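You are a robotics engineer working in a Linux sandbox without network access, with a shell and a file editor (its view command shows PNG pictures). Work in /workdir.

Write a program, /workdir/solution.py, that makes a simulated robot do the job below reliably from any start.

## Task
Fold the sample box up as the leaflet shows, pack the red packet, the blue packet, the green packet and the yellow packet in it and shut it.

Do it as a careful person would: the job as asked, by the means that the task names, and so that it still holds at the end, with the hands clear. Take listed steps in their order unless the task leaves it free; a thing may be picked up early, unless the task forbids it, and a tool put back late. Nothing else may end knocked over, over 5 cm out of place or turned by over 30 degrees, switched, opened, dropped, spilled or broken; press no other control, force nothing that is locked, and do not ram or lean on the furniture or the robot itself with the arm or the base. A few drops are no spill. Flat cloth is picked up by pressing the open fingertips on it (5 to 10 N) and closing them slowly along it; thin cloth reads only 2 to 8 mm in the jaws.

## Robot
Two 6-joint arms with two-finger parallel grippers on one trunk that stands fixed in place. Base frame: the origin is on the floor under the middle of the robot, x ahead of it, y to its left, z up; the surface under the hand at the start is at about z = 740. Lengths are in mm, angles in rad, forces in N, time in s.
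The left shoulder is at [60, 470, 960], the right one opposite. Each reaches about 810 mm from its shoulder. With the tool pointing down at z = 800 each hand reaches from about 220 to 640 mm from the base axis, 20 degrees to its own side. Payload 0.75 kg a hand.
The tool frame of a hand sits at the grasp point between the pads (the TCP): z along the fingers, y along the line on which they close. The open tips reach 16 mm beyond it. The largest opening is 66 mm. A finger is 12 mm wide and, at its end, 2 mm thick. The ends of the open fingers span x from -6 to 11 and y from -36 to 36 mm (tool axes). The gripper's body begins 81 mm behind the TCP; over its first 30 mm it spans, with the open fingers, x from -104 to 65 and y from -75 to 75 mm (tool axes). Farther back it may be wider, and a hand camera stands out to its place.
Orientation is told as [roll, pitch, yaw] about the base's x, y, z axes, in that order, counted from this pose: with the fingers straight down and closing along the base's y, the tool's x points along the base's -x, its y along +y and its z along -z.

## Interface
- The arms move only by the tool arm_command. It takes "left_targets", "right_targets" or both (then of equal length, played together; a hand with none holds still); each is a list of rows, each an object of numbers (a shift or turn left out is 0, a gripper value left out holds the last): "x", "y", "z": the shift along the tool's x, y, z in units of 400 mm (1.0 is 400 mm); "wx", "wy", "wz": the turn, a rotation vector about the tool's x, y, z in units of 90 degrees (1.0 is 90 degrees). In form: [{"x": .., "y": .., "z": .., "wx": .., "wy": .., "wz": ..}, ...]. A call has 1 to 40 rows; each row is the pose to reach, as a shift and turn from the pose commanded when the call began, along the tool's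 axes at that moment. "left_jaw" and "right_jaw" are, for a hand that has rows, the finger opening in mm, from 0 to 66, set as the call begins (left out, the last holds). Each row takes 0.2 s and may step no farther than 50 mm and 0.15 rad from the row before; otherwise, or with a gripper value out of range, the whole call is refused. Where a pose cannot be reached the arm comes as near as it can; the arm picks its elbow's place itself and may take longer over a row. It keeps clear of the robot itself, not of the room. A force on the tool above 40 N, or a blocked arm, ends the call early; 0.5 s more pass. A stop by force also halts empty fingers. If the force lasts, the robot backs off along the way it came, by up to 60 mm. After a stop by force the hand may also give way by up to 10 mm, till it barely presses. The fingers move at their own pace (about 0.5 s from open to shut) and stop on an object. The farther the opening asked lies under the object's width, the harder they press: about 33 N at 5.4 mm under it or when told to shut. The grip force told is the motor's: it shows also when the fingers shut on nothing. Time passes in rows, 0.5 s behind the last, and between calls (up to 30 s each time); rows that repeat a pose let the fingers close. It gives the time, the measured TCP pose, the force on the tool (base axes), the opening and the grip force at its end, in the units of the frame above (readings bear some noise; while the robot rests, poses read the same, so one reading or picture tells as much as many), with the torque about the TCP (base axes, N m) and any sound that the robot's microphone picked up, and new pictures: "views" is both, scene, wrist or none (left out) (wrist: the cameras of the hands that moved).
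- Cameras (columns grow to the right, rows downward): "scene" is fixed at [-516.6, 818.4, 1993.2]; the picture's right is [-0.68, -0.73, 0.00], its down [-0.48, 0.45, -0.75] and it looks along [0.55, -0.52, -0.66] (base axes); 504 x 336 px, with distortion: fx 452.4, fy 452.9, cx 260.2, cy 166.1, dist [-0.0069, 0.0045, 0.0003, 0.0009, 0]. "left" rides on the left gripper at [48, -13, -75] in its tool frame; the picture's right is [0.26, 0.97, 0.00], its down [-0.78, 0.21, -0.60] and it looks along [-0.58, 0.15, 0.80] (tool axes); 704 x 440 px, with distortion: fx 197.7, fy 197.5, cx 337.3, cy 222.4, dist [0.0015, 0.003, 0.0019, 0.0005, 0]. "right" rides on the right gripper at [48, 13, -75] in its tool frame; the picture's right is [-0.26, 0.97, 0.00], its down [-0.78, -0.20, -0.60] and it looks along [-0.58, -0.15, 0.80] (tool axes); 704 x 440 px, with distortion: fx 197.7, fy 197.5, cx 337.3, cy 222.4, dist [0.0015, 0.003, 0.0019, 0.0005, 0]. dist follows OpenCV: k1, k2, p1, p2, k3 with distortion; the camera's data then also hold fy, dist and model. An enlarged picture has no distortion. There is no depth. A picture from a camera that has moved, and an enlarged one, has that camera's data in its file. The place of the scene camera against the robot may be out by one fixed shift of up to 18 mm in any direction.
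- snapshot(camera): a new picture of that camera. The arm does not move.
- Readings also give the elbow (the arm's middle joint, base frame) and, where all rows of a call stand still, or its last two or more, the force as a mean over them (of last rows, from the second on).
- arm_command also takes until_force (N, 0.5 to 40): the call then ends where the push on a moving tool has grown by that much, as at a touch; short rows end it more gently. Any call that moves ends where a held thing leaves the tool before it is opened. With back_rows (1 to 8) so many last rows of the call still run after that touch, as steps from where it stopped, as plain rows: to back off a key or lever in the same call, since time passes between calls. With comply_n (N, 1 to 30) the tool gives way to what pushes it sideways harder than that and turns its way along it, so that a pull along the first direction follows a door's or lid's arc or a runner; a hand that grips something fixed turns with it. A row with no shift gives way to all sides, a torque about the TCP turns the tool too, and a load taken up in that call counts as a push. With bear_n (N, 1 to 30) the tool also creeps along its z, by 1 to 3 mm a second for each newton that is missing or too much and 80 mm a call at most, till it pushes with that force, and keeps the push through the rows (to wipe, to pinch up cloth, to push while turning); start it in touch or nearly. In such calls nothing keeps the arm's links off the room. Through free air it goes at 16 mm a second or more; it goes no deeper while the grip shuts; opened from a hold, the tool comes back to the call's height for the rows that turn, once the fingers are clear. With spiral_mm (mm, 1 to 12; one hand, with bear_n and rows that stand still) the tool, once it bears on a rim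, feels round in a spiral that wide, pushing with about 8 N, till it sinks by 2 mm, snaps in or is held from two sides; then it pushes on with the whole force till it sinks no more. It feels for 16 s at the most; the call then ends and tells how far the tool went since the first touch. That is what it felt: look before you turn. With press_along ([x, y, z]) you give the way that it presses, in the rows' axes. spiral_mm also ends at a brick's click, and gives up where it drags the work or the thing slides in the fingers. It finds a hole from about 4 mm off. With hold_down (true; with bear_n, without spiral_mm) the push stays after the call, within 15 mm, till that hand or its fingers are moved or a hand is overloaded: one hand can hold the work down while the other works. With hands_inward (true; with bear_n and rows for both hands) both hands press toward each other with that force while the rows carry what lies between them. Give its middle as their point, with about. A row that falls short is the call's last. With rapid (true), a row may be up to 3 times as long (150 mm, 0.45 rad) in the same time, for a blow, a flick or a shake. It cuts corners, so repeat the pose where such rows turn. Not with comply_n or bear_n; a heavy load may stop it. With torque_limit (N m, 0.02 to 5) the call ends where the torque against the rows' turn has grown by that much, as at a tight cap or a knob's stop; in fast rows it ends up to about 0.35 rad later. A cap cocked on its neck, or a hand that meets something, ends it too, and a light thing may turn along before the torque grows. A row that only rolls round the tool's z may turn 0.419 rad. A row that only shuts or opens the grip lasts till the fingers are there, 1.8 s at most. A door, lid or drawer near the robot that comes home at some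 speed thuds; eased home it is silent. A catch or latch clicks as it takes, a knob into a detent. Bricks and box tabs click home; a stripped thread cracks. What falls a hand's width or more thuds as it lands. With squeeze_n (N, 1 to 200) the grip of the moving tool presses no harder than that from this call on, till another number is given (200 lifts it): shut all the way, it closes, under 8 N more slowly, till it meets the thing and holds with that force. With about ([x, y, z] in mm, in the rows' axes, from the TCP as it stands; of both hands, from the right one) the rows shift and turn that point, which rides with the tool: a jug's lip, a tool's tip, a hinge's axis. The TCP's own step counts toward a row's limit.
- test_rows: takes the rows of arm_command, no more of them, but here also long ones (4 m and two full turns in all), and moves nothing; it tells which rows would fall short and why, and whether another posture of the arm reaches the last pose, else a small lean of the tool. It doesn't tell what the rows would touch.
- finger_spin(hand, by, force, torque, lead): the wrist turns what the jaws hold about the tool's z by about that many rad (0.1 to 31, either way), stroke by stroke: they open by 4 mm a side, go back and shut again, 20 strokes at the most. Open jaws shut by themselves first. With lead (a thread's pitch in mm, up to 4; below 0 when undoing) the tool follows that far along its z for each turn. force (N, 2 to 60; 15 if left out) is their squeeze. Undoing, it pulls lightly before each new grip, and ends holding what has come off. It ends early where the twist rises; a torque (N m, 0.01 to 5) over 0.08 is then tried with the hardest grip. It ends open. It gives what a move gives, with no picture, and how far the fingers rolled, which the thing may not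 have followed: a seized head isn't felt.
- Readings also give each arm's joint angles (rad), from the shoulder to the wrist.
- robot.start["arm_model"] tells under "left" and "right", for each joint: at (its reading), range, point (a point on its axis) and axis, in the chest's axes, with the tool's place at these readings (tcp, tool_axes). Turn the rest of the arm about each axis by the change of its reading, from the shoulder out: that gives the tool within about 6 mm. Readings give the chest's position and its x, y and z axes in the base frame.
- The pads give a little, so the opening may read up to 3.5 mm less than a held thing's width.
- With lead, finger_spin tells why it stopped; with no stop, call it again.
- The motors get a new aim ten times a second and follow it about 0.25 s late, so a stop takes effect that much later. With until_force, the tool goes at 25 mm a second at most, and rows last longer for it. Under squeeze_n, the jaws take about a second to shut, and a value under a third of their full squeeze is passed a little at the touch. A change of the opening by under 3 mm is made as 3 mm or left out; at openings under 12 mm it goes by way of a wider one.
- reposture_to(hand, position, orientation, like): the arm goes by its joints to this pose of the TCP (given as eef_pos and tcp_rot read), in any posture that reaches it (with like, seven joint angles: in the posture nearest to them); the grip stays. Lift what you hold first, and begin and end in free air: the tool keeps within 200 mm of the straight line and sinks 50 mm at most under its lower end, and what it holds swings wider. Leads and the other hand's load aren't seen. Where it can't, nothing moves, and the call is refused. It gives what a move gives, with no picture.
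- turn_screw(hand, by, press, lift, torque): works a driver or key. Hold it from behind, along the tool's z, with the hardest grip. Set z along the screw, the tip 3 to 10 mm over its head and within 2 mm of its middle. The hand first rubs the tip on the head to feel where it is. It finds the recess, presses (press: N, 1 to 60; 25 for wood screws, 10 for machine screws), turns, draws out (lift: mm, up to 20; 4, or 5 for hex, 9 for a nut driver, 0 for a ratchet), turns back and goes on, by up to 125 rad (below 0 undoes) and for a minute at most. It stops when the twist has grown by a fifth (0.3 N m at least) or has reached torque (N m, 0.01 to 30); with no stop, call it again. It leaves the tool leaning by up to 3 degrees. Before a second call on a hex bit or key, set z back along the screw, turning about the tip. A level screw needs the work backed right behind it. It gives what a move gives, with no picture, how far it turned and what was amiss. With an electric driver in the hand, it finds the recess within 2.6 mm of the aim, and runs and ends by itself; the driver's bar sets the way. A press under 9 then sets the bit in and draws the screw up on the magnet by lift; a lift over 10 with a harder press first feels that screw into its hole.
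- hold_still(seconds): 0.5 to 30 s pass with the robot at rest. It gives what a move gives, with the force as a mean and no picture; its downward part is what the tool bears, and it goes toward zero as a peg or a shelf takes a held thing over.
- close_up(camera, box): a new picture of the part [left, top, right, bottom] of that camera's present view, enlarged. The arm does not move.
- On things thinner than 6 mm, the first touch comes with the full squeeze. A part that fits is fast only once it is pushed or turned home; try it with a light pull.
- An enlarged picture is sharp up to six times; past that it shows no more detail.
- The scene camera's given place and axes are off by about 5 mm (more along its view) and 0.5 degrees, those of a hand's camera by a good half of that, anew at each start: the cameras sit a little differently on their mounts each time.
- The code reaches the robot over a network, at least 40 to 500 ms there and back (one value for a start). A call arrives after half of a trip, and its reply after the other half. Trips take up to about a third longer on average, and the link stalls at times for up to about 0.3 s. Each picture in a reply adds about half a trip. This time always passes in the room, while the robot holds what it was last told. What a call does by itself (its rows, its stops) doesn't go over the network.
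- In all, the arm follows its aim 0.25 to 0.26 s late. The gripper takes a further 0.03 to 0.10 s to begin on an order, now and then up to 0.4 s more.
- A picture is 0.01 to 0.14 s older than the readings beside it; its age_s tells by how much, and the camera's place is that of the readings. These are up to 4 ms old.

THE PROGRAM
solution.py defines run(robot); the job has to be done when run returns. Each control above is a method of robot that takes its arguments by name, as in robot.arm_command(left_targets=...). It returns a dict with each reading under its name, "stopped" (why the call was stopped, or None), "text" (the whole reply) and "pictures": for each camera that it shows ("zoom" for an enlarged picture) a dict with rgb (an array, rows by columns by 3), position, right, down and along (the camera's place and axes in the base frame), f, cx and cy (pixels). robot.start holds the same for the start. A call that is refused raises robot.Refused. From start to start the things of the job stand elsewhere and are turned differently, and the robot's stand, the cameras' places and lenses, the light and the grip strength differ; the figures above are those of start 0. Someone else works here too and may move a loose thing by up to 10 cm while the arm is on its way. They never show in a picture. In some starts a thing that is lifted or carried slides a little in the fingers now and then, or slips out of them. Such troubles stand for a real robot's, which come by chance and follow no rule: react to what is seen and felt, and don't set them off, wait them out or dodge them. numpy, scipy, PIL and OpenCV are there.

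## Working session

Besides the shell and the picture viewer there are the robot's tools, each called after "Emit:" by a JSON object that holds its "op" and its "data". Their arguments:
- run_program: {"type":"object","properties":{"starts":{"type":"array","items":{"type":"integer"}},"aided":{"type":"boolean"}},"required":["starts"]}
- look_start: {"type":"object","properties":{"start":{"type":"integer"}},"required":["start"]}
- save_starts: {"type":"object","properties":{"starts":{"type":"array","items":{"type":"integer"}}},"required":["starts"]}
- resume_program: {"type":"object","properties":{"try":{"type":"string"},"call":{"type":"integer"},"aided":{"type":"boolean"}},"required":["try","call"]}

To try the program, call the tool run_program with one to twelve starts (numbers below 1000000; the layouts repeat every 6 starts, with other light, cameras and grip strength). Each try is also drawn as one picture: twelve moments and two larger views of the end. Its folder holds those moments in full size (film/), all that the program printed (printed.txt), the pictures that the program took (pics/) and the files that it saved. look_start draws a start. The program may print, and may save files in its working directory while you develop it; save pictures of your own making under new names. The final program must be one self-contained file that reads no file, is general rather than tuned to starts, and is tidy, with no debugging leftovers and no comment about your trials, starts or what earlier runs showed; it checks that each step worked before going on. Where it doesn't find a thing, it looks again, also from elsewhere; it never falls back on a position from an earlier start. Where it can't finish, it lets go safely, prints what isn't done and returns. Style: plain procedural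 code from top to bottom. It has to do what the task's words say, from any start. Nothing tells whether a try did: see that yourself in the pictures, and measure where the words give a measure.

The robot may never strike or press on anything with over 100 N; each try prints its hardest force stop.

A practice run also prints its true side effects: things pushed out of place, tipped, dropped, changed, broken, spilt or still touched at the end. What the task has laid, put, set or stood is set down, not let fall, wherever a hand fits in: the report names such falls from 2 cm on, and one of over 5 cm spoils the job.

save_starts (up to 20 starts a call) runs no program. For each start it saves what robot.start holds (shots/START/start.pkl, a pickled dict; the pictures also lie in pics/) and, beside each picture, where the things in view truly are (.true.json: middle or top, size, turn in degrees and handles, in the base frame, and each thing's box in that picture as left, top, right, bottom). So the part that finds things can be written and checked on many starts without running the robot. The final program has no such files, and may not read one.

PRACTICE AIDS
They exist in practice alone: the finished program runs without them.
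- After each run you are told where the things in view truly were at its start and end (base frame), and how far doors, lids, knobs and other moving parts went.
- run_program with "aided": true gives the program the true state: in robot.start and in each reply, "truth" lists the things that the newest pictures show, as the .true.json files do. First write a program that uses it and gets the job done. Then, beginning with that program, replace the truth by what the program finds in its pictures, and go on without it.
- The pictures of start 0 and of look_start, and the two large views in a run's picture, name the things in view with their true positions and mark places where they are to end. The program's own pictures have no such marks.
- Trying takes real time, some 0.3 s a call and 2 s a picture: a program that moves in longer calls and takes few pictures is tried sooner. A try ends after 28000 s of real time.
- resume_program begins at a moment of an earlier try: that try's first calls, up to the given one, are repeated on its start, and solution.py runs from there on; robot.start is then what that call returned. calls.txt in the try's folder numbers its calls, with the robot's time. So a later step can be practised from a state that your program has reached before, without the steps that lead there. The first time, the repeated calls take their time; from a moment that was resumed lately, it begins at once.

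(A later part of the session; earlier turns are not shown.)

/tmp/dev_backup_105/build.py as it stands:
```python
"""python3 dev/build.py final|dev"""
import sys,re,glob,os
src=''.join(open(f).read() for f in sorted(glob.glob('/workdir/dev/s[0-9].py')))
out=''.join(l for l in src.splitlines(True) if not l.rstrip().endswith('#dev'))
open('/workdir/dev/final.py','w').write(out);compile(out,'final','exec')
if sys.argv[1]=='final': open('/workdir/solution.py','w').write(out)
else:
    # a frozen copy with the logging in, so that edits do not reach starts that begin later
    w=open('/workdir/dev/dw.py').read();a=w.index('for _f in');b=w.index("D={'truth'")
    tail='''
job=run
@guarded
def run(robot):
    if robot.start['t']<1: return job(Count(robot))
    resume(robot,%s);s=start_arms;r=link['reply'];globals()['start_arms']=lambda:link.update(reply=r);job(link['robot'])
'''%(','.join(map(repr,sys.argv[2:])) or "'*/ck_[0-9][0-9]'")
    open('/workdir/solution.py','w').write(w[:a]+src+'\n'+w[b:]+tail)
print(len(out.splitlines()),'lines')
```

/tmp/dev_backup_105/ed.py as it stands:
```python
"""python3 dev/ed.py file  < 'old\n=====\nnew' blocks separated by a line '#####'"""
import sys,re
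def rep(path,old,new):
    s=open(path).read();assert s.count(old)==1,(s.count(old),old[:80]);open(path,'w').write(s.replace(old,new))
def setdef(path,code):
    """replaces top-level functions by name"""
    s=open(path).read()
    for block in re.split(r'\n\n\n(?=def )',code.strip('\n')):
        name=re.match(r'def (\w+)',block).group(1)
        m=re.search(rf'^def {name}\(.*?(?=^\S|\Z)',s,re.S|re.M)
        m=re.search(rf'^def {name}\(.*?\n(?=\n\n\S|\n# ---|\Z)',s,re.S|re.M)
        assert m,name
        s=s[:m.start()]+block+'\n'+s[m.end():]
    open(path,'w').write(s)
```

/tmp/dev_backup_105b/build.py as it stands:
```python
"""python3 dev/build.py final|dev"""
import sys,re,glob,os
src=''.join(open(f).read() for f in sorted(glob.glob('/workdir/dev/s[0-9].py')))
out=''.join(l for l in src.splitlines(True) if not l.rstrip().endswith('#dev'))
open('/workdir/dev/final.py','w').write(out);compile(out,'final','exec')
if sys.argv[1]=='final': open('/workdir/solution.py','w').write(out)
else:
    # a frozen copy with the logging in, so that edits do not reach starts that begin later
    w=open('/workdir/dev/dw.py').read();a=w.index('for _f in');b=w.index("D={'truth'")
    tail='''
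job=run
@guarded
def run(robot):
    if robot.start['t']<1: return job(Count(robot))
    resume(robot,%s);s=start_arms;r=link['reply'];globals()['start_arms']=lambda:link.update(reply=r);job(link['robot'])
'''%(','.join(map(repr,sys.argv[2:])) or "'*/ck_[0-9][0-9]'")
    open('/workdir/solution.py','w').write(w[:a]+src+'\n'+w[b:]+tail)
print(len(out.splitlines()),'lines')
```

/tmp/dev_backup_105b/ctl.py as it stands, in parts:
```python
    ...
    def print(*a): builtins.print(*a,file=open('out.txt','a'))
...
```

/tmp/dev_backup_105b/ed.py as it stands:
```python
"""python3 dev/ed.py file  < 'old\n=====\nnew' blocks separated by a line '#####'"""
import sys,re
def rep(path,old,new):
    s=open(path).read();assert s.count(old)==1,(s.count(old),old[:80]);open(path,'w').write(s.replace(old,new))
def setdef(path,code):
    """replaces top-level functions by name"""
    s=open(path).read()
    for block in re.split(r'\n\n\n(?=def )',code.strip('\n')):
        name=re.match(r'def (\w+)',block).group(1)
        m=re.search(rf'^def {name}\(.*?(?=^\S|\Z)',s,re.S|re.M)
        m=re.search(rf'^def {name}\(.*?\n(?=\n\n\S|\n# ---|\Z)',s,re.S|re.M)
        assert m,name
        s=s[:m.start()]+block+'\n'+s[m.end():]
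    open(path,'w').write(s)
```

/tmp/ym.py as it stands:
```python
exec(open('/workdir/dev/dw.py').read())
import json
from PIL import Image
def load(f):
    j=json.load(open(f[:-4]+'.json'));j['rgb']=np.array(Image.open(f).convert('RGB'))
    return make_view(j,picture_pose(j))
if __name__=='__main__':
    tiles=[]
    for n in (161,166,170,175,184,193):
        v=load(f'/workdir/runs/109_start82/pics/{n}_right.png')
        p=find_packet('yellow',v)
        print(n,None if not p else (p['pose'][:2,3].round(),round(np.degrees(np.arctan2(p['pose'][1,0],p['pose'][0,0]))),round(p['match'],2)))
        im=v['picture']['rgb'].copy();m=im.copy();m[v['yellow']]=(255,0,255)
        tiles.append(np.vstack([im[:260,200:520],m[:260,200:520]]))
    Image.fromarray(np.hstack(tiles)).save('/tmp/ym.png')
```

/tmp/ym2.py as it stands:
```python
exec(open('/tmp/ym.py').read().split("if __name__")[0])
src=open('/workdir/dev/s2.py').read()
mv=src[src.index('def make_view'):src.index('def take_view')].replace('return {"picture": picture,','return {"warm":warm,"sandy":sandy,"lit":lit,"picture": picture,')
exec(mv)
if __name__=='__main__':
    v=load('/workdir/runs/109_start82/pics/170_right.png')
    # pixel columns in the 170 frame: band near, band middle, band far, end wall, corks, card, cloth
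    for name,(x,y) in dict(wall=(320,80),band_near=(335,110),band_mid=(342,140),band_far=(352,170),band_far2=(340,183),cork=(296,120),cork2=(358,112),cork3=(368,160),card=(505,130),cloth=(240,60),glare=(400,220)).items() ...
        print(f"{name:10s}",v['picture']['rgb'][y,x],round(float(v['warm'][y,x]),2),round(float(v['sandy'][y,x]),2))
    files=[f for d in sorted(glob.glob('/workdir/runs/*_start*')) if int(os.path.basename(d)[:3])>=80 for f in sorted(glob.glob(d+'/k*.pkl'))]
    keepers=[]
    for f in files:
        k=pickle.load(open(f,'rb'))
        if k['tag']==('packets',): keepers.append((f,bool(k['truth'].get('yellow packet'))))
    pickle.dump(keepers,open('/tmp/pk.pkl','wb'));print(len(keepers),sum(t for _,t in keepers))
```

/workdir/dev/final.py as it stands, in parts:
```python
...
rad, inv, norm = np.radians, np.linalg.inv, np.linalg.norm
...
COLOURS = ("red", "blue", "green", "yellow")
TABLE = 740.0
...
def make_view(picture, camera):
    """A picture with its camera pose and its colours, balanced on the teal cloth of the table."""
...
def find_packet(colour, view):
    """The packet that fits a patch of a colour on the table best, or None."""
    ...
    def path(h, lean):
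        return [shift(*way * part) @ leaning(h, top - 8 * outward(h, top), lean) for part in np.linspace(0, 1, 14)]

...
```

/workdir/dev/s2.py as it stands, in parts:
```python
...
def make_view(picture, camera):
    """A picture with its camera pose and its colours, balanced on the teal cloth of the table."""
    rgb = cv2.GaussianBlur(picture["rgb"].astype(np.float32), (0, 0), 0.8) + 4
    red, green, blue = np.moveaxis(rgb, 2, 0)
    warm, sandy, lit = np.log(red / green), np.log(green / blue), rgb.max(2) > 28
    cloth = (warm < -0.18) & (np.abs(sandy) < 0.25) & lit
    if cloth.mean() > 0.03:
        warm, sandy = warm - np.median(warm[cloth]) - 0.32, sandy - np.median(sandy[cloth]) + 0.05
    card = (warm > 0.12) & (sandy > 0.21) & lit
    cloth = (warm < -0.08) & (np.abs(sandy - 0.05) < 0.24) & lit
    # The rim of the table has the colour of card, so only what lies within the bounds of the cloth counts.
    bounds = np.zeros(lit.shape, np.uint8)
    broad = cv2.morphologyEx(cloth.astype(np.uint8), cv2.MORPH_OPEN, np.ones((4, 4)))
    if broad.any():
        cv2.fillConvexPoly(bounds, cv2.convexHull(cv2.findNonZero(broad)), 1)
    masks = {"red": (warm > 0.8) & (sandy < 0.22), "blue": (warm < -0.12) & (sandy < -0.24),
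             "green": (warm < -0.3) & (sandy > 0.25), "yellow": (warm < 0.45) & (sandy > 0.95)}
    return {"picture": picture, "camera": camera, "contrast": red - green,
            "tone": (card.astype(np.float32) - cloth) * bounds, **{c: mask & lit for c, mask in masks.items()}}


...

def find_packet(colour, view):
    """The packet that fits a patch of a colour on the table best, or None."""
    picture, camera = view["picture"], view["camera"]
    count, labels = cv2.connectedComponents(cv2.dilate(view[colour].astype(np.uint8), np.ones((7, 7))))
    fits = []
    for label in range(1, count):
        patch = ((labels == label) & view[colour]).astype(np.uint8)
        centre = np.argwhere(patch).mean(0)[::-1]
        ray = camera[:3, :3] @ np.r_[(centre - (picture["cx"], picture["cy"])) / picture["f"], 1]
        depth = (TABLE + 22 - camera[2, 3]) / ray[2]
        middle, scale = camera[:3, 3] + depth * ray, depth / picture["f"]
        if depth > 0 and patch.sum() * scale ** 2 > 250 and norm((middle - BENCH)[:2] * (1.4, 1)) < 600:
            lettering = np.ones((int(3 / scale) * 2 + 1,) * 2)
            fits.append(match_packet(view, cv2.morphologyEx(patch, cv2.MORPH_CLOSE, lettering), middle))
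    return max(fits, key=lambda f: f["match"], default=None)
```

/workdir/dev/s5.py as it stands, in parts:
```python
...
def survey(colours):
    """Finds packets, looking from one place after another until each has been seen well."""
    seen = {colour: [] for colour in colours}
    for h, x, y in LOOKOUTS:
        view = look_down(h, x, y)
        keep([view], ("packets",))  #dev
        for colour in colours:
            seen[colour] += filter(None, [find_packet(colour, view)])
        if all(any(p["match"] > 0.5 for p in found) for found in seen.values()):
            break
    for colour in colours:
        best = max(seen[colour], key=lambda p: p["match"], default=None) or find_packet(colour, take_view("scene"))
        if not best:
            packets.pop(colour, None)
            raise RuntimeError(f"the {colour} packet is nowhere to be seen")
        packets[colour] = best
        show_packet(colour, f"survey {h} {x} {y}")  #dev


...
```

```bash
cd /workdir && cat > /tmp/ym3.py <<'EOF'
exec(open('/tmp/ym2.py').read().split("if __name__=='__main__':\n    v=load")[0])
import sys
def grown(strong,weak):
    count,labels=cv2.connectedComponents(cv2.dilate((weak|strong).astype(np.uint8),np.ones((3,3))))
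    return np.isin(labels,labels[strong])&(weak|strong)
def variants(v):
    w,s,lit=v['warm'],v['sandy'],v['lit']
    return {'yellow':grown(v['yellow'],(w>0)&(w<0.45)&(s>0.55)&(s>2*w+0.1)&lit),
            'red':grown(v['red'],(w>0.5)&(s<0.15)&lit)}
if __name__=='__main__':
    part=int(sys.argv[1]);out=[]
    for f,has in pickle.load(open('/tmp/pk.pkl','rb'))[part::2]:
        k=pickle.load(open(f,'rb'));v=make_view(*k['views'][0]);new=dict(v,**variants(v))
        hover=v['camera'][2,3]<TABLE+230
        off=k['box']['place'][:2]-k['truth']['sample box']['centre'][:2] if 'sample box' in k['truth'] else np.zeros(2)
        if norm(off)>15: off=np.zeros(2)
        t=k['hands']['right'][0][:3,3]
        for c in COLOURS:
            tr=k['truth'].get(c+' packet');ref=np.array(tr['centre'][:2])+off if tr else (k['packets'][c]['pose'][:2,3] if c in k['packets'] else None)
            if ref is None or hover and norm(ref-t[:2])>60: continue
            for name,view in (('old',v),('new',new))[:1+(c in('yellow','red'))]:
                p=find_packet(c,view)
                yaw=(np.degrees(np.arctan2(p['pose'][1,0],p['pose'][0,0]))-tr['yaw']+90)%180-90 if p and tr else np.nan
                out.append((f,c,name,hover,bool(tr),p['match'] if p else 0,norm(p['pose'][:2,3]-ref) if p else np.nan,yaw))
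    pickle.dump(out,open(f'/tmp/ym3_{part}.pkl','wb'))
EOF
cat > /tmp/ym4.py <<'EOF'
import pickle,numpy as np
R=sum((pickle.load(open(f'/tmp/ym3_{i}.pkl','rb')) for i in (0,1)),[])
for hover in (True,False):
  for c in ('red','blue','green','yellow'):
    for name in ('old','new'):
        r=[x for x in R if x[1:4]==(c,name,hover)]
        if not r: continue
        m=np.array([x[5] for x in r]);g=[x for x in r if x[4] and x[5]>(0.45 if hover else 0.5)]
        e=np.array([x[6] for x in g]);y=np.abs([x[7] for x in g])
        print('hover' if hover else 'survey',f'{c:6s}',name,len(r),'match p0/5/25/50',np.percentile(m,[0,5,25,50]).round(2),'| good with truth',len(g),'err p50/95/100',np.percentile(e,[50,95,100]).round(1),'yaw',np.percentile(y,[50,95,100]).round(1))
EOF
time (OMP_NUM_THREADS=1 python3 /tmp/ym3.py 0 & OMP_NUM_THREADS=1 python3 /tmp/ym3.py 1; wait); python3 /tmp/ym4.py
```

```text
hover red    old 150 match p0/5/25/50 [0.39 0.48 0.78 0.89] | good with truth 87 err p50/95/100 [ 1.9  7.6 27.8] yaw [0.3 1.3 1.7]
hover red    new 150 match p0/5/25/50 [0.52 0.59 0.82 0.9 ] | good with truth 91 err p50/95/100 [ 1.6  3.4 28.4] yaw [0.3 1.6 2.9]
hover blue   old 130 match p0/5/25/50 [0.45 0.55 0.67 0.82] | good with truth 80 err p50/95/100 [1.4 4.1 5.8] yaw [0.4 1.  2.3]
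hover green  old 95 match p0/5/25/50 [0.65 0.72 0.76 0.8 ] | good with truth 61 err p50/95/100 [1.9 5.3 6.5] yaw [0.6 1.3 1.7]
hover yellow old 96 match p0/5/25/50 [0.5  0.58 0.75 0.77] | good with truth 60 err p50/95/100 [2.2 4.4 5.1] yaw [0.4 1.5 5. ]
hover yellow new 96 match p0/5/25/50 [0.58 0.65 0.84 0.88] | good with truth 60 err p50/95/100 [2.2 4.4 4.9] yaw [0.3 1.3 5. ]
survey red    old 215 match p0/5/25/50 [0.   0.   0.26 0.53] | good with truth 84 err p50/95/100 [2.5 4.3 6.3] yaw [0.7 2.  2.7]
survey red    new 215 match p0/5/25/50 [0.   0.   0.28 0.71] | good with truth 105 err p50/95/100 [ 2.3  4.2 15. ] yaw [0.7 2.7 3.9]
survey blue   old 215 match p0/5/25/50 [0.   0.   0.12 0.52] | good with truth 88 err p50/95/100 [  2.4  12.3 119.4] yaw [ 0.7  4.2 23.6]
survey green  old 215 match p0/5/25/50 [0.   0.   0.34 0.54] | good with truth 96 err p50/95/100 [2.2 4.7 6.9] yaw [1.6 4.9 6.3]
survey yellow old 215 match p0/5/25/50 [0.   0.   0.22 0.44] | good with truth 62 err p50/95/100 [3.5 5.9 9.6] yaw [0.4 2.1 2.6]
survey yellow new 215 match p0/5/25/50 [0.   0.21 0.57 0.76] | good with truth 135 err p50/95/100 [ 2.1  6.7 19. ] yaw [ 1.   4.7 29. ]
real	0m42.199s
user	1m18.649s
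sys	0m0.592s
```

```bash
cd /workdir && python3 - <<'EOF'
s=open('/tmp/ym3.py').read()
s=s.replace("""'red':grown(v['red'],(w>0.5)&(s<0.15)&lit)}""","""'red':grown(v['red'],(w>0.5)&(s<0.15)&lit),'blue':grown(v['blue'],(w<-0.06)&(s<-0.15)&lit),'green':grown(v['green'],(w<-0.15)&(s>0.22)&lit)}""").replace("[:1+(c in('yellow','red'))]","")
open('/tmp/ym3.py','w').write(s)
EOF
(OMP_NUM_THREADS=1 python3 /tmp/ym3.py 0 & OMP_NUM_THREADS=1 python3 /tmp/ym3.py 1; wait); python3 /tmp/ym4.py
cat > /tmp/ym5.py <<'EOF'
exec(open('/tmp/ym3.py').read().split("if __name__=='__main__':\n    part")[0])
tiles=[]
for n in (161,166,170,175,179,184,188,193,197,201):
    v=load(f'/workdir/runs/109_start82/pics/{n}_right.png');new=dict(v,**variants(v))
    print(n,*[(p['pose'][:2,3].round().tolist(),round(np.degrees(np.arctan2(p['pose'][1,0],p['pose'][0,0]))),round(float(p['match']),2)) for p in (find_packet('yellow',v),find_packet('yellow',new))])
R=sum((pickle.load(open(f'/tmp/ym3_{i}.pkl','rb')) for i in (0,1)),[])
for x in R:
    if x[2]=='new' and x[4] and x[5]>0.5 and x[6]>12: print(x[0][14:],x[1],'hover' if x[3] else 'survey',np.round(x[5:],2))
EOF
python3 /tmp/ym5.py
```

```text
hover red    old 150 match p0/5/25/50 [0.39 0.48 0.78 0.89] | good with truth 87 err p50/95/100 [ 1.9  7.6 27.8] yaw [0.3 1.3 1.7]
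hover red    new 150 match p0/5/25/50 [0.52 0.59 0.82 0.9 ] | good with truth 91 err p50/95/100 [ 1.6  3.4 28.4] yaw [0.3 1.6 2.9]
hover blue   old 130 match p0/5/25/50 [0.45 0.55 0.67 0.82] | good with truth 80 err p50/95/100 [1.4 4.1 5.8] yaw [0.4 1.  2.3]
hover blue   new 130 match p0/5/25/50 [0.47 0.61 0.72 0.86] | good with truth 81 err p50/95/100 [1.5 4.2 6.5] yaw [0.4 1.1 3.1]
hover green  old 95 match p0/5/25/50 [0.65 0.72 0.76 0.8 ] | good with truth 61 err p50/95/100 [1.9 5.3 6.5] yaw [0.6 1.3 1.7]
hover green  new 95 match p0/5/25/50 [0.74 0.86 0.89 0.9 ] | good with truth 61 err p50/95/100 [1.8 3.6 6. ] yaw [0.3 1.  1.6]
hover yellow old 96 match p0/5/25/50 [0.5  0.58 0.75 0.77] | good with truth 60 err p50/95/100 [2.2 4.4 5.1] yaw [0.4 1.5 5. ]
hover yellow new 96 match p0/5/25/50 [0.58 0.65 0.84 0.88] | good with truth 60 err p50/95/100 [2.2 4.4 4.9] yaw [0.3 1.3 5. ]
survey red    old 215 match p0/5/25/50 [0.   0.   0.26 0.53] | good with truth 84 err p50/95/100 [2.5 4.3 6.3] yaw [0.7 2.  2.7]
survey red    new 215 match p0/5/25/50 [0.   0.   0.28 0.71] | good with truth 105 err p50/95/100 [ 2.3  4.2 15. ] yaw [0.7 2.7 3.9]
survey blue   old 215 match p0/5/25/50 [0.   0.   0.12 0.52] | good with truth 88 err p50/95/100 [  2.4  12.3 119.4] yaw [ 0.7  4.2 23.6]
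survey blue   new 215 match p0/5/25/50 [0.   0.   0.12 0.5 ] | good with truth 84 err p50/95/100 [ 2.3 10.8 19.6] yaw [0.7 2.2 3.3]
survey green  old 215 match p0/5/25/50 [0.   0.   0.34 0.54] | good with truth 96 err p50/95/100 [2.2 4.7 6.9] yaw [1.6 4.9 6.3]
survey green  new 215 match p0/5/25/50 [0.   0.   0.52 0.74] | good with truth 121 err p50/95/100 [ 2.2  4.5 12.9] yaw [1.1 3.1 4.6]
survey yellow old 215 match p0/5/25/50 [0.   0.   0.22 0.44] | good with truth 62 err p50/95/100 [3.5 5.9 9.6] yaw [0.4 2.1 2.6]
survey yellow new 215 match p0/5/25/50 [0.   0.21 0.57 0.76] | good with truth 135 err p50/95/100 [ 2.1  6.7 19. ] yaw [ 1.   4.7 29. ]
161 ([472.0, -75.0], 44, 0.6) ([470.0, -76.0], 44, 0.78)
166 ([465.0, -84.0], 44, 0.59) ([480.0, -68.0], 44, 0.59)
170 ([447.0, -92.0], 30, 0.39) ([480.0, -68.0], 46, 0.65)
175 ([487.0, -77.0], 29, 0.41) ([483.0, -68.0], 44, 0.78)
179 ([470.0, -79.0], 44, 0.47) ([484.0, -71.0], 42, 0.62)
184 ([449.0, -91.0], 19, 0.36) ([481.0, -68.0], 45, 0.82)
188 ([489.0, -77.0], 30, 0.42) ([485.0, -68.0], 44, 0.81)
193 ([487.0, -73.0], 38, 0.48) ([484.0, -71.0], 39, 0.62)
197 ([449.0, -91.0], 23, 0.37) ([480.0, -68.0], 45, 0.63)
201 ([488.0, -70.0], 41, 0.44) ([485.0, -67.0], 45, 0.81)
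080_start31/k0598.pkl red survey [ 0.7 15.   0.7]
090_start51/k0539.pkl blue survey [ 0.6 17.9  0. ]
100_start54/k0592.pkl blue survey [ 0.6 19.6 -3.3]
081_start40/k0790.pkl green survey [ 0.5 12.9 -0.8]
082_start45/k0817.pkl blue survey [ 0.7 12.2 -0. ]
100_start57/k0488.pkl red hover [ 0.9 28.4 -1. ]
100_start59/k0445.pkl yellow survey [ 0.5 19.   3.2]
```

```bash
cd /workdir && python3 - <<'EOF'
import sys
sys.path.insert(0,'/workdir/dev')
from ed import *
p='/workdir/dev/s2.py'
rep(p,'''    masks = {"red": (warm > 0.8) & (sandy < 0.22), "blue": (warm < -0.12) & (sandy < -0.24),
             "green": (warm < -0.3) & (sandy > 0.25), "yellow": (warm < 0.45) & (sandy > 0.95)}
''','''    # For each packet: where its colour is unmistakable, and where it may be washed out by glare.
    masks = {"red": [(warm > 0.8) & (sandy < 0.22), (warm > 0.5) & (sandy < 0.15)],
             "blue": [(warm < -0.12) & (sandy < -0.24), (warm < -0.06) & (sandy < -0.15)],
             "green": [(warm < -0.3) & (sandy > 0.25), (warm < -0.15) & (sandy > 0.22)],
             "yellow": [(warm < 0.45) & (sandy > 0.95), (warm > 0) & (sandy > np.maximum(0.55, 2 * warm + 0.1))]}
''')
rep(p,"**{c: mask & lit for c, mask in masks.items()}}","**{c: np.array(m) & lit for c, m in masks.items()}}")
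rep(p,'''def find_packet(colour, view):''','''def patches(view, colour):
    """The patches of a colour, each by itself and together with the washed-out parts that adjoin it."""
    clear, faint = view[colour]
    for mask in (clear, clear | faint):
        labels = cv2.connectedComponents(cv2.dilate(mask.astype(np.uint8), np.ones((7, 7))))[1]
        for label in np.unique(labels[clear]):
            yield ((labels == label) & mask).astype(np.uint8)


def find_packet(colour, view):''')
rep(p,'''    picture, camera = view["picture"], view["camera"]
    count, labels = cv2.connectedComponents(cv2.dilate(view[colour].astype(np.uint8), np.ones((7, 7))))
    fits = []
    for label in range(1, count):
        patch = ((labels == label) & view[colour]).astype(np.uint8)
        centre''','''    picture, camera, fits = view["picture"], view["camera"], []
    for patch in patches(view, colour):
        centre''')
s=open('/tmp/ym3.py').read()
open('/tmp/ym6.py','w').write(s.replace("new=dict(v,**variants(v))","new=v").replace("(('old',v),('new',new))","(('new',new),)"))
EOF
time (OMP_NUM_THREADS=1 python3 /tmp/ym6.py 0 & OMP_NUM_THREADS=1 python3 /tmp/ym6.py 1; wait); python3 /tmp/ym4.py
cat > /tmp/ym7.py <<'EOF'
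exec(open('/tmp/ym.py').read().split("if __name__")[0])
for n in (161,166,170,175,179,184,188,193,197,201):
    p=find_packet('yellow',load(f'/workdir/runs/109_start82/pics/{n}_right.png'))
    print(n,p['pose'][:2,3].round().tolist(),round(np.degrees(np.arctan2(p['pose'][1,0],p['pose'][0,0]))),round(float(p['match']),2))
R=sum((pickle.load(open(f'/tmp/ym3_{i}.pkl','rb')) for i in (0,1)),[])
for x in R:
    if x[4] and x[5]>0.5 and x[6]>12: print(x[0][14:],x[1],'hover' if x[3] else 'survey',np.round(x[5:],2))
EOF
python3 /tmp/ym7.py; grep -n 'view\[colour\]\|view\[c\]' dev/s?.py
```

```text
hover red    new 150 match p0/5/25/50 [0.54 0.6  0.82 0.9 ] | good with truth 91 err p50/95/100 [ 1.7  3.4 28.4] yaw [0.3 1.4 2.9]
hover blue   new 130 match p0/5/25/50 [0.47 0.61 0.74 0.88] | good with truth 81 err p50/95/100 [1.5 4.2 5.8] yaw [0.6 1.1 3.1]
hover green  new 95 match p0/5/25/50 [0.74 0.86 0.89 0.9 ] | good with truth 61 err p50/95/100 [1.8 3.6 6. ] yaw [0.3 1.  1.6]
hover yellow new 96 match p0/5/25/50 [0.58 0.65 0.84 0.88] | good with truth 60 err p50/95/100 [2.1 4.3 4.9] yaw [0.3 1.  5.7]
survey red    new 215 match p0/5/25/50 [0.   0.   0.28 0.71] | good with truth 105 err p50/95/100 [ 2.3  4.2 15. ] yaw [0.7 2.5 3.9]
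survey blue   new 215 match p0/5/25/50 [0.   0.   0.18 0.55] | good with truth 88 err p50/95/100 [  2.3  12.5 119.4] yaw [ 0.7  2.4 23.6]
survey green  new 215 match p0/5/25/50 [0.   0.   0.52 0.75] | good with truth 121 err p50/95/100 [ 2.2  4.5 12.9] yaw [1.1 3.1 5.7]
survey yellow new 215 match p0/5/25/50 [0.   0.21 0.59 0.75] | good with truth 134 err p50/95/100 [ 2.2  6.3 19. ] yaw [ 1.   4.3 29. ]
161 [470.0, -76.0] 44 0.78
166 [465.0, -84.0] 44 0.59
170 [479.0, -68.0] 46 0.65
175 [483.0, -67.0] 47 0.79
179 [484.0, -71.0] 42 0.62
184 [481.0, -68.0] 45 0.83
188 [485.0, -68.0] 44 0.81
193 [484.0, -71.0] 40 0.62
197 [481.0, -69.0] 45 0.64
201 [485.0, -67.0] 46 0.8
080_start31/k0598.pkl red survey [ 0.7 15.   0.7]
081_start40/k0089.pkl blue survey [  0.5 119.4 -23.6]
090_start51/k0539.pkl blue survey [ 0.6 17.9  0. ]
100_start54/k0592.pkl blue survey [ 0.6 19.6 -3.3]
081_start40/k0790.pkl green survey [ 0.5 12.9 -0.8]
082_start45/k0817.pkl blue survey [ 0.7 12.6 -0.7]
090_start52/k0087.pkl blue survey [  0.5 116.5 -15. ]
100_start57/k0041.pkl blue survey [ 0.7 12.1 -0.7]
100_start57/k0488.pkl red hover [ 0.9 28.4 -1. ]
100_start59/k0445.pkl yellow survey [ 0.5 19.   3.2]
dev/s2.py:472:    clear, faint = view[colour]
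real	0m53.461s
user	1m39.141s
sys	0m0.922s
```

```bash
cd /workdir && python3 - <<'EOF'
import sys
sys.path.insert(0,'/workdir/dev')
from ed import *
rep('/workdir/dev/s5.py','p["match"] > 0.5 for p in found','p["match"] > 0.56 for p in found')
EOF
python3 dev/build.py final && awk 'length>120' solution.py; diff dev/final_109.py solution.py; cp solution.py dev/final_110.py
```

```text
1799 lines
489,490c489,493
<     masks = {"red": (warm > 0.8) & (sandy < 0.22), "blue": (warm < -0.12) & (sandy < -0.24),
<              "green": (warm < -0.3) & (sandy > 0.25), "yellow": (warm < 0.45) & (sandy > 0.95)}
---
>     # For each packet: where its colour is unmistakable, and where it may be washed out by glare.
>     masks = {"red": [(warm > 0.8) & (sandy < 0.22), (warm > 0.5) & (sandy < 0.15)],
>              "blue": [(warm < -0.12) & (sandy < -0.24), (warm < -0.06) & (sandy < -0.15)],
>              "green": [(warm < -0.3) & (sandy > 0.25), (warm < -0.15) & (sandy > 0.22)],
>              "yellow": [(warm < 0.45) & (sandy > 0.95), (warm > 0) & (sandy > np.maximum(0.55, 2 * warm + 0.1))]}
492c495
<             "tone": (card.astype(np.float32) - cloth) * bounds, **{c: mask & lit for c, mask in masks.items()}}
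---
>             "tone": (card.astype(np.float32) - cloth) * bounds, **{c: np.array(m) & lit for c, m in masks.items()}}
820a824,832
> def patches(view, colour):
>     """The patches of a colour, each by itself and together with the washed-out parts that adjoin it."""
>     clear, faint = view[colour]
>     for mask in (clear, clear | faint):
>         labels = cv2.connectedComponents(cv2.dilate(mask.astype(np.uint8), np.ones((7, 7))))[1]
>         for label in np.unique(labels[clear]):
>             yield ((labels == label) & mask).astype(np.uint8)
> 
> 
823,827c835,836
<     picture, camera = view["picture"], view["camera"]
<     count, labels = cv2.connectedComponents(cv2.dilate(view[colour].astype(np.uint8), np.ones((7, 7))))
<     fits = []
<     for label in range(1, count):
<         patch = ((labels == label) & view[colour]).astype(np.uint8)
---
>     picture, camera, fits = view["picture"], view["camera"], []
>     for patch in patches(view, colour):
1474c1483
<         if all(any(p["match"] > 0.5 for p in found) for found in seen.values()):
---
>         if all(any(p["match"] > 0.56 for p in found) for found in seen.values()):
```

Emit:
{"op": "run_program", "data": {"starts": [87,88,89,90,91,92,93,94,95,96,97,98], "aided": false}}

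```text
start 87: the program ran to its end; ended at 1508 s after 597 calls; force stops 0; side effects: none; picture: runs/110_start87/film.png
truly, at the start (base frame, mm): sample box middle [424.0, -20.0, 741.0], turned -6.0 degrees; red packet middle [395.0, -264.0, 753.0], turned -5.0 degrees; sample box inside top [424.0, -19.0, 743.0], turned -6.0 degrees; blue packet middle [323.0, -343.0, 753.0], turned 10.0 degrees; green packet middle [527.0, -254.0, 753.0], turned 28.0 degrees; yellow packet middle [514.0, -344.0, 753.0], turned 9.0 degrees; sample box left side middle [298.0, -8.0, 741.0], turned to 0.0 degrees (shut 90.0, open 0.0); sample box left front ear middle [288.0, -115.0, 741.0], turned to -0.0 degrees (shut 90.0, open 0.0); sample box left back ear middle [309.0, 98.0, 741.0], turned to 0.0 degrees (shut 90.0, open 0.0); sample box front wall middle [414.0, -127.0, 741.0], turned to -0.0 degrees (shut 90.0, open 0.0); sample box back wall middle [435.0, 86.0, 741.0], turned to -0.0 degrees (shut 90.0, open 0.0); sample box wall top middle [411.0, -155.0, 741.0], turned to -0.0 degrees (shut 90.0, open 0.0); sample box inner wall middle [408.0, -183.0, 741.0], turned to -0.0 degrees (shut 90.0, open 0.0); sample box left lid wing middle [329.0, 202.0, 741.0], turned to 0.0 degrees (shut 90.0, open 0.0); sample box lid middle [445.0, 187.0, 741.0], turned to 0.0 degrees (shut 90.0, open 0.0); sample box right side middle [550.0, -33.0, 741.0], turned to 0.0 degrees (shut 90.0, open 0.0)
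truly, at the end (base frame, mm): sample box wall top middle [420.0, -92.0, 792.0], turned to 89.5 degrees (shut 90.0, open 0.0); sample box front wall middle [421.0, -95.0, 767.0], turned to 89.4 degrees (shut 90.0, open 0.0); sample box lid flap middle [418.0, -84.0, 770.0], turned to 87.8 degrees (shut 90.0, open 0.0); sample box inner wall middle [419.0, -88.0, 767.0], turned to 89.6 degrees (shut 90.0, open 0.0); sample box lid middle [398.0, -10.0, 791.0], turned to 92.0 degrees (shut 90.0, open 0.0); sample box left side middle [302.0, -42.0, 767.0], turned to 89.5 degrees (shut 90.0, open 0.0); sample box right side middle [498.0, 10.0, 767.0], turned to 89.5 degrees (shut 90.0, open 0.0); sample box back wall middle [379.0, 64.0, 767.0], turned to 88.2 degrees (shut 90.0, open 0.0)
truly, parts that move: sample box left side turns from 90 (shut) to 0 (open) degrees: 0 at the start, 0 to 136.7 on the way, 89.5 at the end; sample box left front ear turns from 90 (shut) to 0 (open) degrees: -0 at the start, -3.1 to 143.4 on the way, 89.6 at the end; sample box left back ear turns from 90 (shut) to 0 (open) degrees: 0 at the start, -3.2 to 140.2 on the way, 89.5 at the end; sample box front wall turns from 90 (shut) to 0 (open) degrees: -0 at the start, -3.3 to 90.5 on the way, 89.4 at the end; sample box back wall turns from 90 (shut) to 0 (open) degrees: -0 at the start, -1.5 to 90.1 on the way, 88.2 at the end; sample box wall top turns from 90 (shut) to 0 (open) degrees: -0 at the start, -0.6 to 98.3 on the way, 89.5 at the end; sample box inner wall turns from 90 (shut) to 0 (open) degrees: -0 at the start, -0.1 to 109.8 on the way, 89.6 at the end; sample box left lid wing turns from 90 (shut) to 0 (open) degrees: 0 at the start, 0 to 145.2 on the way, 87.8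 at the end
The box is folded, packed and shut.

start 88: the program ran to its end; ended at 1763 s after 700 calls; force stops 0; side effects: none; picture: runs/110_start88/film.png
truly, at the start (base frame, mm): sample box middle [369.0, 242.0, 741.0], turned 43.0 degrees; red packet middle [400.0, -16.0, 753.0], turned 22.0 degrees; sample box inside top [368.0, 243.0, 743.0], turned 43.0 degrees; blue packet middle [493.0, -61.0, 753.0], turned 70.0 degrees; green packet middle [516.0, 71.0, 753.0], turned 43.0 degrees; yellow packet middle [564.0, 16.0, 753.0], turned 44.0 degrees; sample box right side middle [462.0, 328.0, 741.0], turned to 0.0 degrees (shut 90.0, open 0.0); sample box right back ear middle [390.0, 406.0, 741.0], turned to 0.0 degrees (shut 90.0, open 0.0); sample box back wall middle [297.0, 320.0, 741.0], turned to -0.0 degrees (shut 90.0, open 0.0); leaflet middle [546.0, 482.0, 873.0], turned -43.0 degrees; sample box right front ear middle [535.0, 249.0, 741.0], turned to -0.0 degrees (shut 90.0, open 0.0); sample box front wall middle [442.0, 164.0, 741.0], turned to -0.0 degrees (shut 90.0, open 0.0); sample box left front ear middle [350.0, 77.0, 741.0], turned to -0.0 degrees (shut 90.0, open 0.0); sample box wall top middle [461.0, 143.0, 741.0], turned to -0.0 degrees (shut 90.0, open 0.0); sample box right lid wing middle [311.0, 476.0, 741.0], turned to 0.0 degrees (shut 90.0, open 0.0); sample box lid middle [228.0, 395.0, 741.0], turned to 0.0 degrees (shut 90.0, open 0.0)
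truly, at the end (base frame, mm): sample box wall top middle [426.0, -101.0, 792.0], turned to 86.8 degrees (shut 90.0, open 0.0); sample box front wall middle [427.0, -104.0, 767.0], turned to 89.4 degrees (shut 90.0, open 0.0); sample box lid flap middle [424.0, -93.0, 770.0], turned to 88.2 degrees (shut 90.0, open 0.0); sample box inner wall middle [425.0, -97.0, 767.0], turned to 92.4 degrees (shut 90.0, open 0.0); sample box lid middle [403.0, -19.0, 791.0], turned to 91.8 degrees (shut 90.0, open 0.0); sample box left lid wing middle [310.0, -49.0, 772.0], turned to 87.9 degrees (shut 90.0, open 0.0); sample box right side middle [503.0, 3.0, 767.0], turned to 89.5 degrees (shut 90.0, open 0.0); sample box left side middle [307.0, -53.0, 767.0], turned to 89.5 degrees (shut 90.0, open 0.0); leaflet middle [546.0, 482.0, 873.0], turned -43.0 degrees; sample box back wall middle [382.0, 54.0, 767.0], turned to 88.6 degrees (shut 90.0, open 0.0)
truly, parts that move: sample box right side turns from 90 (shut) to 0 (open) degrees: 0 at the start, 0 to 137.4 on the way, 89.5 at the end; sample box right back ear turns from 90 (shut) to 0 (open) degrees: 0 at the start, -4.2 to 136.7 on the way, 89.5 at the end; sample box back wall turns from 90 (shut) to 0 (open) degrees: -0 at the start, -1.9 to 90.5 on the way, 88.6 at the end; sample box right front ear turns from 90 (shut) to 0 (open) degrees: -0 at the start, -4.1 to 140 on the way, 89.6 at the end; sample box front wall turns from 90 (shut) to 0 (open) degrees: -0 at the start, -4.3 to 90.8 on the way, 89.4 at the end; sample box left front ear turns from 90 (shut) to 0 (open) degrees: -0 at the start, -2.5 to 145.5 on the way, 89.6 at the end; sample box wall top turns from 90 (shut) to 0 (open) degrees: -0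 at the start, -0.2 to 98.3 on the way, 86.8 at the end; sample box right lid wing turns from 90 (shut) to 0 (open) degrees: 0 at the start, 0 to 146.9 on the way, 87.9 at the end
The box is folded, packed and shut.

start 89: the program ran to its end; ended at 1359 s after 538 calls; force stops 0; side effects: none; picture: runs/110_start89/film.png
truly, at the start (base frame, mm): sample box middle [434.0, 31.0, 741.0], turned 5.0 degrees; red packet middle [390.0, -234.0, 753.0], turned 2.0 degrees; sample box inside top [434.0, 33.0, 743.0], turned 5.0 degrees; blue packet middle [394.0, -327.0, 753.0], turned -23.0 degrees; green packet middle [519.0, -279.0, 753.0], turned 6.0 degrees; yellow packet middle [525.0, -378.0, 753.0], turned 19.0 degrees; sample box left side middle [308.0, 20.0, 741.0], turned to 0.0 degrees (shut 90.0, open 0.0); sample box left front ear middle [317.0, -87.0, 741.0], turned to -0.0 degrees (shut 90.0, open 0.0); sample box left back ear middle [298.0, 126.0, 741.0], turned to 0.0 degrees (shut 90.0, open 0.0); sample box front wall middle [443.0, -75.0, 741.0], turned to -0.0 degrees (shut 90.0, open 0.0); sample box back wall middle [424.0, 137.0, 741.0], turned to -0.0 degrees (shut 90.0, open 0.0); sample box wall top middle [446.0, -104.0, 741.0], turned to -0.0 degrees (shut 90.0, open 0.0); sample box inner wall middle [448.0, -131.0, 741.0], turned to -0.0 degrees (shut 90.0, open 0.0); sample box right side middle [560.0, 42.0, 741.0], turned to 0.0 degrees (shut 90.0, open 0.0); sample box left lid wing middle [299.0, 232.0, 741.0], turned to 0.0 degrees (shut 90.0, open 0.0); sample box right front ear middle [569.0, -65.0, 741.0], turned to -0.0 degrees (shut 90.0, open 0.0)
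truly, at the end (base frame, mm): sample box wall top middle [426.0, -98.0, 792.0], turned to 83.1 degrees (shut 90.0, open 0.0); sample box lid flap middle [424.0, -90.0, 774.0], turned to 88.2 degrees (shut 90.0, open 0.0); sample box front wall middle [427.0, -101.0, 767.0], turned to 89.5 degrees (shut 90.0, open 0.0); sample box inner wall middle [425.0, -95.0, 768.0], turned to 96.0 degrees (shut 90.0, open 0.0); sample box lid middle [403.0, -15.0, 793.0], turned to 91.3 degrees (shut 90.0, open 0.0); sample box left lid wing middle [310.0, -44.0, 774.0], turned to 87.8 degrees (shut 90.0, open 0.0); sample box left side middle [307.0, -49.0, 767.0], turned to 89.5 degrees (shut 90.0, open 0.0); sample box right side middle [503.0, 4.0, 767.0], turned to 89.5 degrees (shut 90.0, open 0.0); sample box back wall middle [384.0, 57.0, 767.0], turned to 87.3 degrees (shut 90.0, open 0.0); leaflet middle [747.0, 8.0, 873.0], turned -90.0 degrees
truly, parts that move: sample box left side turns from 90 (shut) to 0 (open) degrees: 0 at the start, 0 to 138.1 on the way, 89.5 at the end; sample box left front ear turns from 90 (shut) to 0 (open) degrees: -0 at the start, -5.2 to 143.1 on the way, 89.6 at the end; sample box left back ear turns from 90 (shut) to 0 (open) degrees: 0 at the start, -5.3 to 140.1 on the way, 89.4 at the end; sample box front wall turns from 90 (shut) to 0 (open) degrees: -0 at the start, -4.3 to 90.5 on the way, 89.5 at the end; sample box back wall turns from 90 (shut) to 0 (open) degrees: -0 at the start, -1.7 to 90.5 on the way, 87.3 at the end; sample box wall top turns from 90 (shut) to 0 (open) degrees: -0 at the start, -0.7 to 96.7 on the way, 83.1 at the end; sample box inner wall turns from 90 (shut) to 0 (open) degrees: -0 at the start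, -0.2 to 113.4 on the way, 96 at the end; sample box right side turns from 90 (shut) to 0 (open) degrees: 0 at the start, 0 to 136.9 on the way, 89.5 at the end
The box is folded, packed and shut.

start 90: the program ran to its end; ended at 1514 s after 616 calls; force stops 0; side effects: none; picture: runs/110_start90/film.png
truly, at the start (base frame, mm): sample box middle [478.0, 32.0, 741.0], turned -2.0 degrees; red packet middle [391.0, -224.0, 753.0], turned 9.0 degrees; sample box inside top [478.0, 34.0, 743.0], turned -2.0 degrees; blue packet middle [383.0, -301.0, 753.0], turned -2.0 degrees; green packet middle [496.0, -220.0, 753.0], turned 4.0 degrees; yellow packet middle [574.0, -291.0, 753.0], turned -6.0 degrees; sample box left side middle [351.0, 37.0, 741.0], turned to 0.0 degrees (shut 90.0, open 0.0); sample box left front ear middle [347.0, -70.0, 741.0], turned to -0.0 degrees (shut 90.0, open 0.0); sample box left back ear middle [356.0, 143.0, 741.0], turned to 0.0 degrees (shut 90.0, open 0.0); sample box inner wall middle [471.0, -131.0, 741.0], turned to -0.0 degrees (shut 90.0, open 0.0); sample box wall top middle [472.0, -103.0, 741.0], turned to -0.0 degrees (shut 90.0, open 0.0); sample box front wall middle [474.0, -75.0, 741.0], turned to -0.0 degrees (shut 90.0, open 0.0); sample box back wall middle [482.0, 139.0, 741.0], turned to -0.0 degrees (shut 90.0, open 0.0); sample box left lid wing middle [370.0, 248.0, 741.0], turned to 0.0 degrees (shut 90.0, open 0.0); sample box right front ear middle [600.0, -80.0, 741.0], turned to -0.0 degrees (shut 90.0, open 0.0); sample box lid middle [486.0, 240.0, 741.0], turned to 0.0 degrees (shut 90.0, open 0.0)
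truly, at the end (base frame, mm): sample box wall top middle [439.0, -93.0, 792.0], turned to 88.8 degrees (shut 90.0, open 0.0); sample box lid flap middle [437.0, -85.0, 774.0], turned to 88.1 degrees (shut 90.0, open 0.0); sample box front wall middle [440.0, -96.0, 767.0], turned to 89.4 degrees (shut 90.0, open 0.0); sample box lid middle [417.0, -10.0, 793.0], turned to 91.4 degrees (shut 90.0, open 0.0); sample box left side middle [320.0, -43.0, 767.0], turned to 89.5 degrees (shut 90.0, open 0.0); sample box right side middle [517.0, 10.0, 767.0], turned to 89.5 degrees (shut 90.0, open 0.0); sample box back wall middle [397.0, 63.0, 767.0], turned to 87.3 degrees (shut 90.0, open 0.0)
truly, parts that move: sample box left side turns from 90 (shut) to 0 (open) degrees: 0 at the start, 0 to 136.7 on the way, 89.5 at the end; sample box left front ear turns from 90 (shut) to 0 (open) degrees: -0 at the start, -3.1 to 146.4 on the way, 89.6 at the end; sample box left back ear turns from 90 (shut) to 0 (open) degrees: 0 at the start, -3.2 to 140.2 on the way, 89.4 at the end; sample box inner wall turns from 90 (shut) to 0 (open) degrees: -0 at the start, -0.6 to 108.9 on the way, 90.4 at the end; sample box wall top turns from 90 (shut) to 0 (open) degrees: -0 at the start, -1.2 to 98.4 on the way, 88.8 at the end; sample box front wall turns from 90 (shut) to 0 (open) degrees: -0 at the start, -5.2 to 90.5 on the way, 89.4 at the end; sample box back wall turns from 90 (shut) to 0 (open) degrees: -0 at the start, -2 to 90.5 on the way, 87.3 at the end; sample box left lid wing turns from 90 (shut) to 0 (open) degrees: 0 at the start, 0 to 145.4 on the way, 87.8 at the end
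The box is folded, packed and shut.

start 91: the program ran to its end; ended at 1452 s after 574 calls; force stops 0; side effects: none; picture: runs/110_start91/film.png
truly, at the start (base frame, mm): sample box middle [414.0, 1.0, 741.0], turned 2.0 degrees; red packet middle [400.0, -215.0, 753.0], turned 3.0 degrees; sample box inside top [413.0, 2.0, 743.0], turned 2.0 degrees; blue packet middle [336.0, -303.0, 753.0], turned 6.0 degrees; green packet middle [517.0, -230.0, 753.0], turned -2.0 degrees; yellow packet middle [477.0, -335.0, 753.0], turned 14.0 degrees; sample box left side middle [287.0, -4.0, 741.0], turned to 0.0 degrees (shut 90.0, open 0.0); sample box left back ear middle [283.0, 102.0, 741.0], turned to 0.0 degrees (shut 90.0, open 0.0); sample box back wall middle [410.0, 107.0, 741.0], turned to -0.0 degrees (shut 90.0, open 0.0); sample box left front ear middle [291.0, -111.0, 741.0], turned to -0.0 degrees (shut 90.0, open 0.0); sample box left lid wing middle [290.0, 208.0, 741.0], turned to 0.0 degrees (shut 90.0, open 0.0); sample box front wall middle [417.0, -106.0, 741.0], turned to -0.0 degrees (shut 90.0, open 0.0); sample box lid middle [406.0, 209.0, 741.0], turned to 0.0 degrees (shut 90.0, open 0.0); sample box wall top middle [418.0, -134.0, 741.0], turned to -0.0 degrees (shut 90.0, open 0.0); sample box inner wall middle [419.0, -162.0, 741.0], turned to -0.0 degrees (shut 90.0, open 0.0); sample box right side middle [540.0, 5.0, 741.0], turned to 0.0 degrees (shut 90.0, open 0.0)
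truly, at the end (base frame, mm): sample box wall top middle [420.0, -100.0, 792.0], turned to 79.4 degrees (shut 90.0, open 0.0); sample box lid flap middle [418.0, -91.0, 774.0], turned to 88.2 degrees (shut 90.0, open 0.0); sample box front wall middle [421.0, -103.0, 767.0], turned to 89.5 degrees (shut 90.0, open 0.0); sample box lid middle [398.0, -17.0, 793.0], turned to 91.3 degrees (shut 90.0, open 0.0); sample box left side middle [302.0, -50.0, 767.0], turned to 89.5 degrees (shut 90.0, open 0.0); sample box right side middle [498.0, 3.0, 767.0], turned to 89.5 degrees (shut 90.0, open 0.0); sample box back wall middle [378.0, 56.0, 767.0], turned to 87.4 degrees (shut 90.0, open 0.0); leaflet middle [750.0, 19.0, 873.0], turned -100.0 degrees
truly, parts that move: sample box left side turns from 90 (shut) to 0 (open) degrees: 0 at the start, 0 to 136.6 on the way, 89.5 at the end; sample box left back ear turns from 90 (shut) to 0 (open) degrees: 0 at the start, -3.1 to 143.6 on the way, 89.4 at the end; sample box back wall turns from 90 (shut) to 0 (open) degrees: -0 at the start, -1.6 to 90.5 on the way, 87.4 at the end; sample box left front ear turns from 90 (shut) to 0 (open) degrees: -0 at the start, -3 to 143.6 on the way, 89.6 at the end; sample box left lid wing turns from 90 (shut) to 0 (open) degrees: 0 at the start, 0 to 143.7 on the way, 87.8 at the end; sample box front wall turns from 90 (shut) to 0 (open) degrees: -0 at the start, -4.3 to 90.5 on the way, 89.5 at the end; sample box lid turns from 90 (shut) to 0 (open) degrees: 0 at the start, -0.7 to 92.1 on the way, 91.3 at the end; sample box wall top turns from 90 (shut) to 0 (open) degrees: -0 at the start, -0.4 to 79.5 on the way, 79.4 at the end
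The box is folded, packed and shut.

start 92: the program ran to its end; ended at 1425 s after 582 calls; force stops 0; side effects: none; picture: runs/110_start92/film.png
truly, at the start (base frame, mm): sample box middle [459.0, 32.0, 741.0], turned 0.0 degrees; red packet middle [394.0, -263.0, 753.0], turned 4.0 degrees; sample box inside top [459.0, 34.0, 743.0], turned 0.0 degrees; blue packet middle [415.0, -341.0, 753.0], turned -5.0 degrees; green packet middle [582.0, -241.0, 753.0], turned 7.0 degrees; yellow packet middle [524.0, -324.0, 753.0], turned 4.0 degrees; sample box left side middle [333.0, 32.0, 741.0], turned to 0.0 degrees (shut 90.0, open 0.0); sample box left back ear middle [333.0, 138.0, 741.0], turned to 0.0 degrees (shut 90.0, open 0.0); sample box left front ear middle [333.0, -76.0, 741.0], turned to -0.0 degrees (shut 90.0, open 0.0); sample box back wall middle [459.0, 139.0, 741.0], turned to -0.0 degrees (shut 90.0, open 0.0); sample box front wall middle [460.0, -75.0, 741.0], turned to -0.0 degrees (shut 90.0, open 0.0); sample box wall top middle [460.0, -103.0, 741.0], turned to -0.0 degrees (shut 90.0, open 0.0); sample box inner wall middle [460.0, -131.0, 741.0], turned to -0.0 degrees (shut 90.0, open 0.0); sample box left lid wing middle [343.0, 243.0, 741.0], turned to 0.0 degrees (shut 90.0, open 0.0); sample box lid middle [459.0, 240.0, 741.0], turned to 0.0 degrees (shut 90.0, open 0.0); sample box right side middle [586.0, 32.0, 741.0], turned to 0.0 degrees (shut 90.0, open 0.0)
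truly, at the end (base frame, mm): sample box wall top middle [426.0, -96.0, 792.0], turned to 84.9 degrees (shut 90.0, open 0.0); sample box lid flap middle [424.0, -88.0, 774.0], turned to 88.0 degrees (shut 90.0, open 0.0); sample box front wall middle [426.0, -99.0, 767.0], turned to 89.4 degrees (shut 90.0, open 0.0); sample box lid middle [404.0, -13.0, 793.0], turned to 91.5 degrees (shut 90.0, open 0.0); sample box left lid wing middle [311.0, -41.0, 774.0], turned to 87.8 degrees (shut 90.0, open 0.0); sample box right side middle [505.0, 5.0, 767.0], turned to 89.5 degrees (shut 90.0, open 0.0); sample box left side middle [308.0, -45.0, 767.0], turned to 89.5 degrees (shut 90.0, open 0.0); sample box back wall middle [385.0, 60.0, 767.0], turned to 87.4 degrees (shut 90.0, open 0.0); leaflet middle [798.0, -71.0, 873.0], turned -98.0 degrees
truly, parts that move: sample box left side turns from 90 (shut) to 0 (open) degrees: 0 at the start, 0 to 136.8 on the way, 89.5 at the end; sample box left back ear turns from 90 (shut) to 0 (open) degrees: 0 at the start, -3.4 to 141.9 on the way, 89.4 at the end; sample box left front ear turns from 90 (shut) to 0 (open) degrees: -0 at the start, -3.2 to 143 on the way, 89.6 at the end; sample box back wall turns from 90 (shut) to 0 (open) degrees: -0 at the start, -1.9 to 90.5 on the way, 87.4 at the end; sample box front wall turns from 90 (shut) to 0 (open) degrees: -0 at the start, -4.9 to 90.6 on the way, 89.4 at the end; sample box wall top turns from 90 (shut) to 0 (open) degrees: -0 at the start, -0.8 to 98.4 on the way, 84.9 at the end; sample box inner wall turns from 90 (shut) to 0 (open) degrees: -0 at the start, -0.2 to 108.1 on the way, 94.2 at the end; sample box left lid wing turns from 90 (shut) to 0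 (open) degrees: 0 at the start, 0 to 144 on the way, 87.8 at the end
The box is folded, packed and shut.

start 93: the program ran to its end; ended at 2012 s after 803 calls; force stops 0; side effects: none; picture: runs/110_start93/film.png
truly, at the start (base frame, mm): sample box middle [424.0, -20.0, 741.0], turned -6.0 degrees; red packet middle [395.0, -264.0, 753.0], turned -5.0 degrees; sample box inside top [424.0, -19.0, 743.0], turned -6.0 degrees; blue packet middle [323.0, -343.0, 753.0], turned 10.0 degrees; green packet middle [527.0, -254.0, 753.0], turned 28.0 degrees; yellow packet middle [514.0, -344.0, 753.0], turned 9.0 degrees; sample box left side middle [298.0, -8.0, 741.0], turned to 0.0 degrees (shut 90.0, open 0.0); sample box left front ear middle [288.0, -115.0, 741.0], turned to -0.0 degrees (shut 90.0, open 0.0); sample box left back ear middle [309.0, 98.0, 741.0], turned to 0.0 degrees (shut 90.0, open 0.0); sample box front wall middle [414.0, -127.0, 741.0], turned to -0.0 degrees (shut 90.0, open 0.0); sample box back wall middle [435.0, 86.0, 741.0], turned to -0.0 degrees (shut 90.0, open 0.0); sample box wall top middle [411.0, -155.0, 741.0], turned to -0.0 degrees (shut 90.0, open 0.0); sample box inner wall middle [408.0, -183.0, 741.0], turned to -0.0 degrees (shut 90.0, open 0.0); sample box left lid wing middle [329.0, 202.0, 741.0], turned to 0.0 degrees (shut 90.0, open 0.0); sample box lid middle [445.0, 187.0, 741.0], turned to 0.0 degrees (shut 90.0, open 0.0); sample box right side middle [550.0, -33.0, 741.0], turned to 0.0 degrees (shut 90.0, open 0.0)
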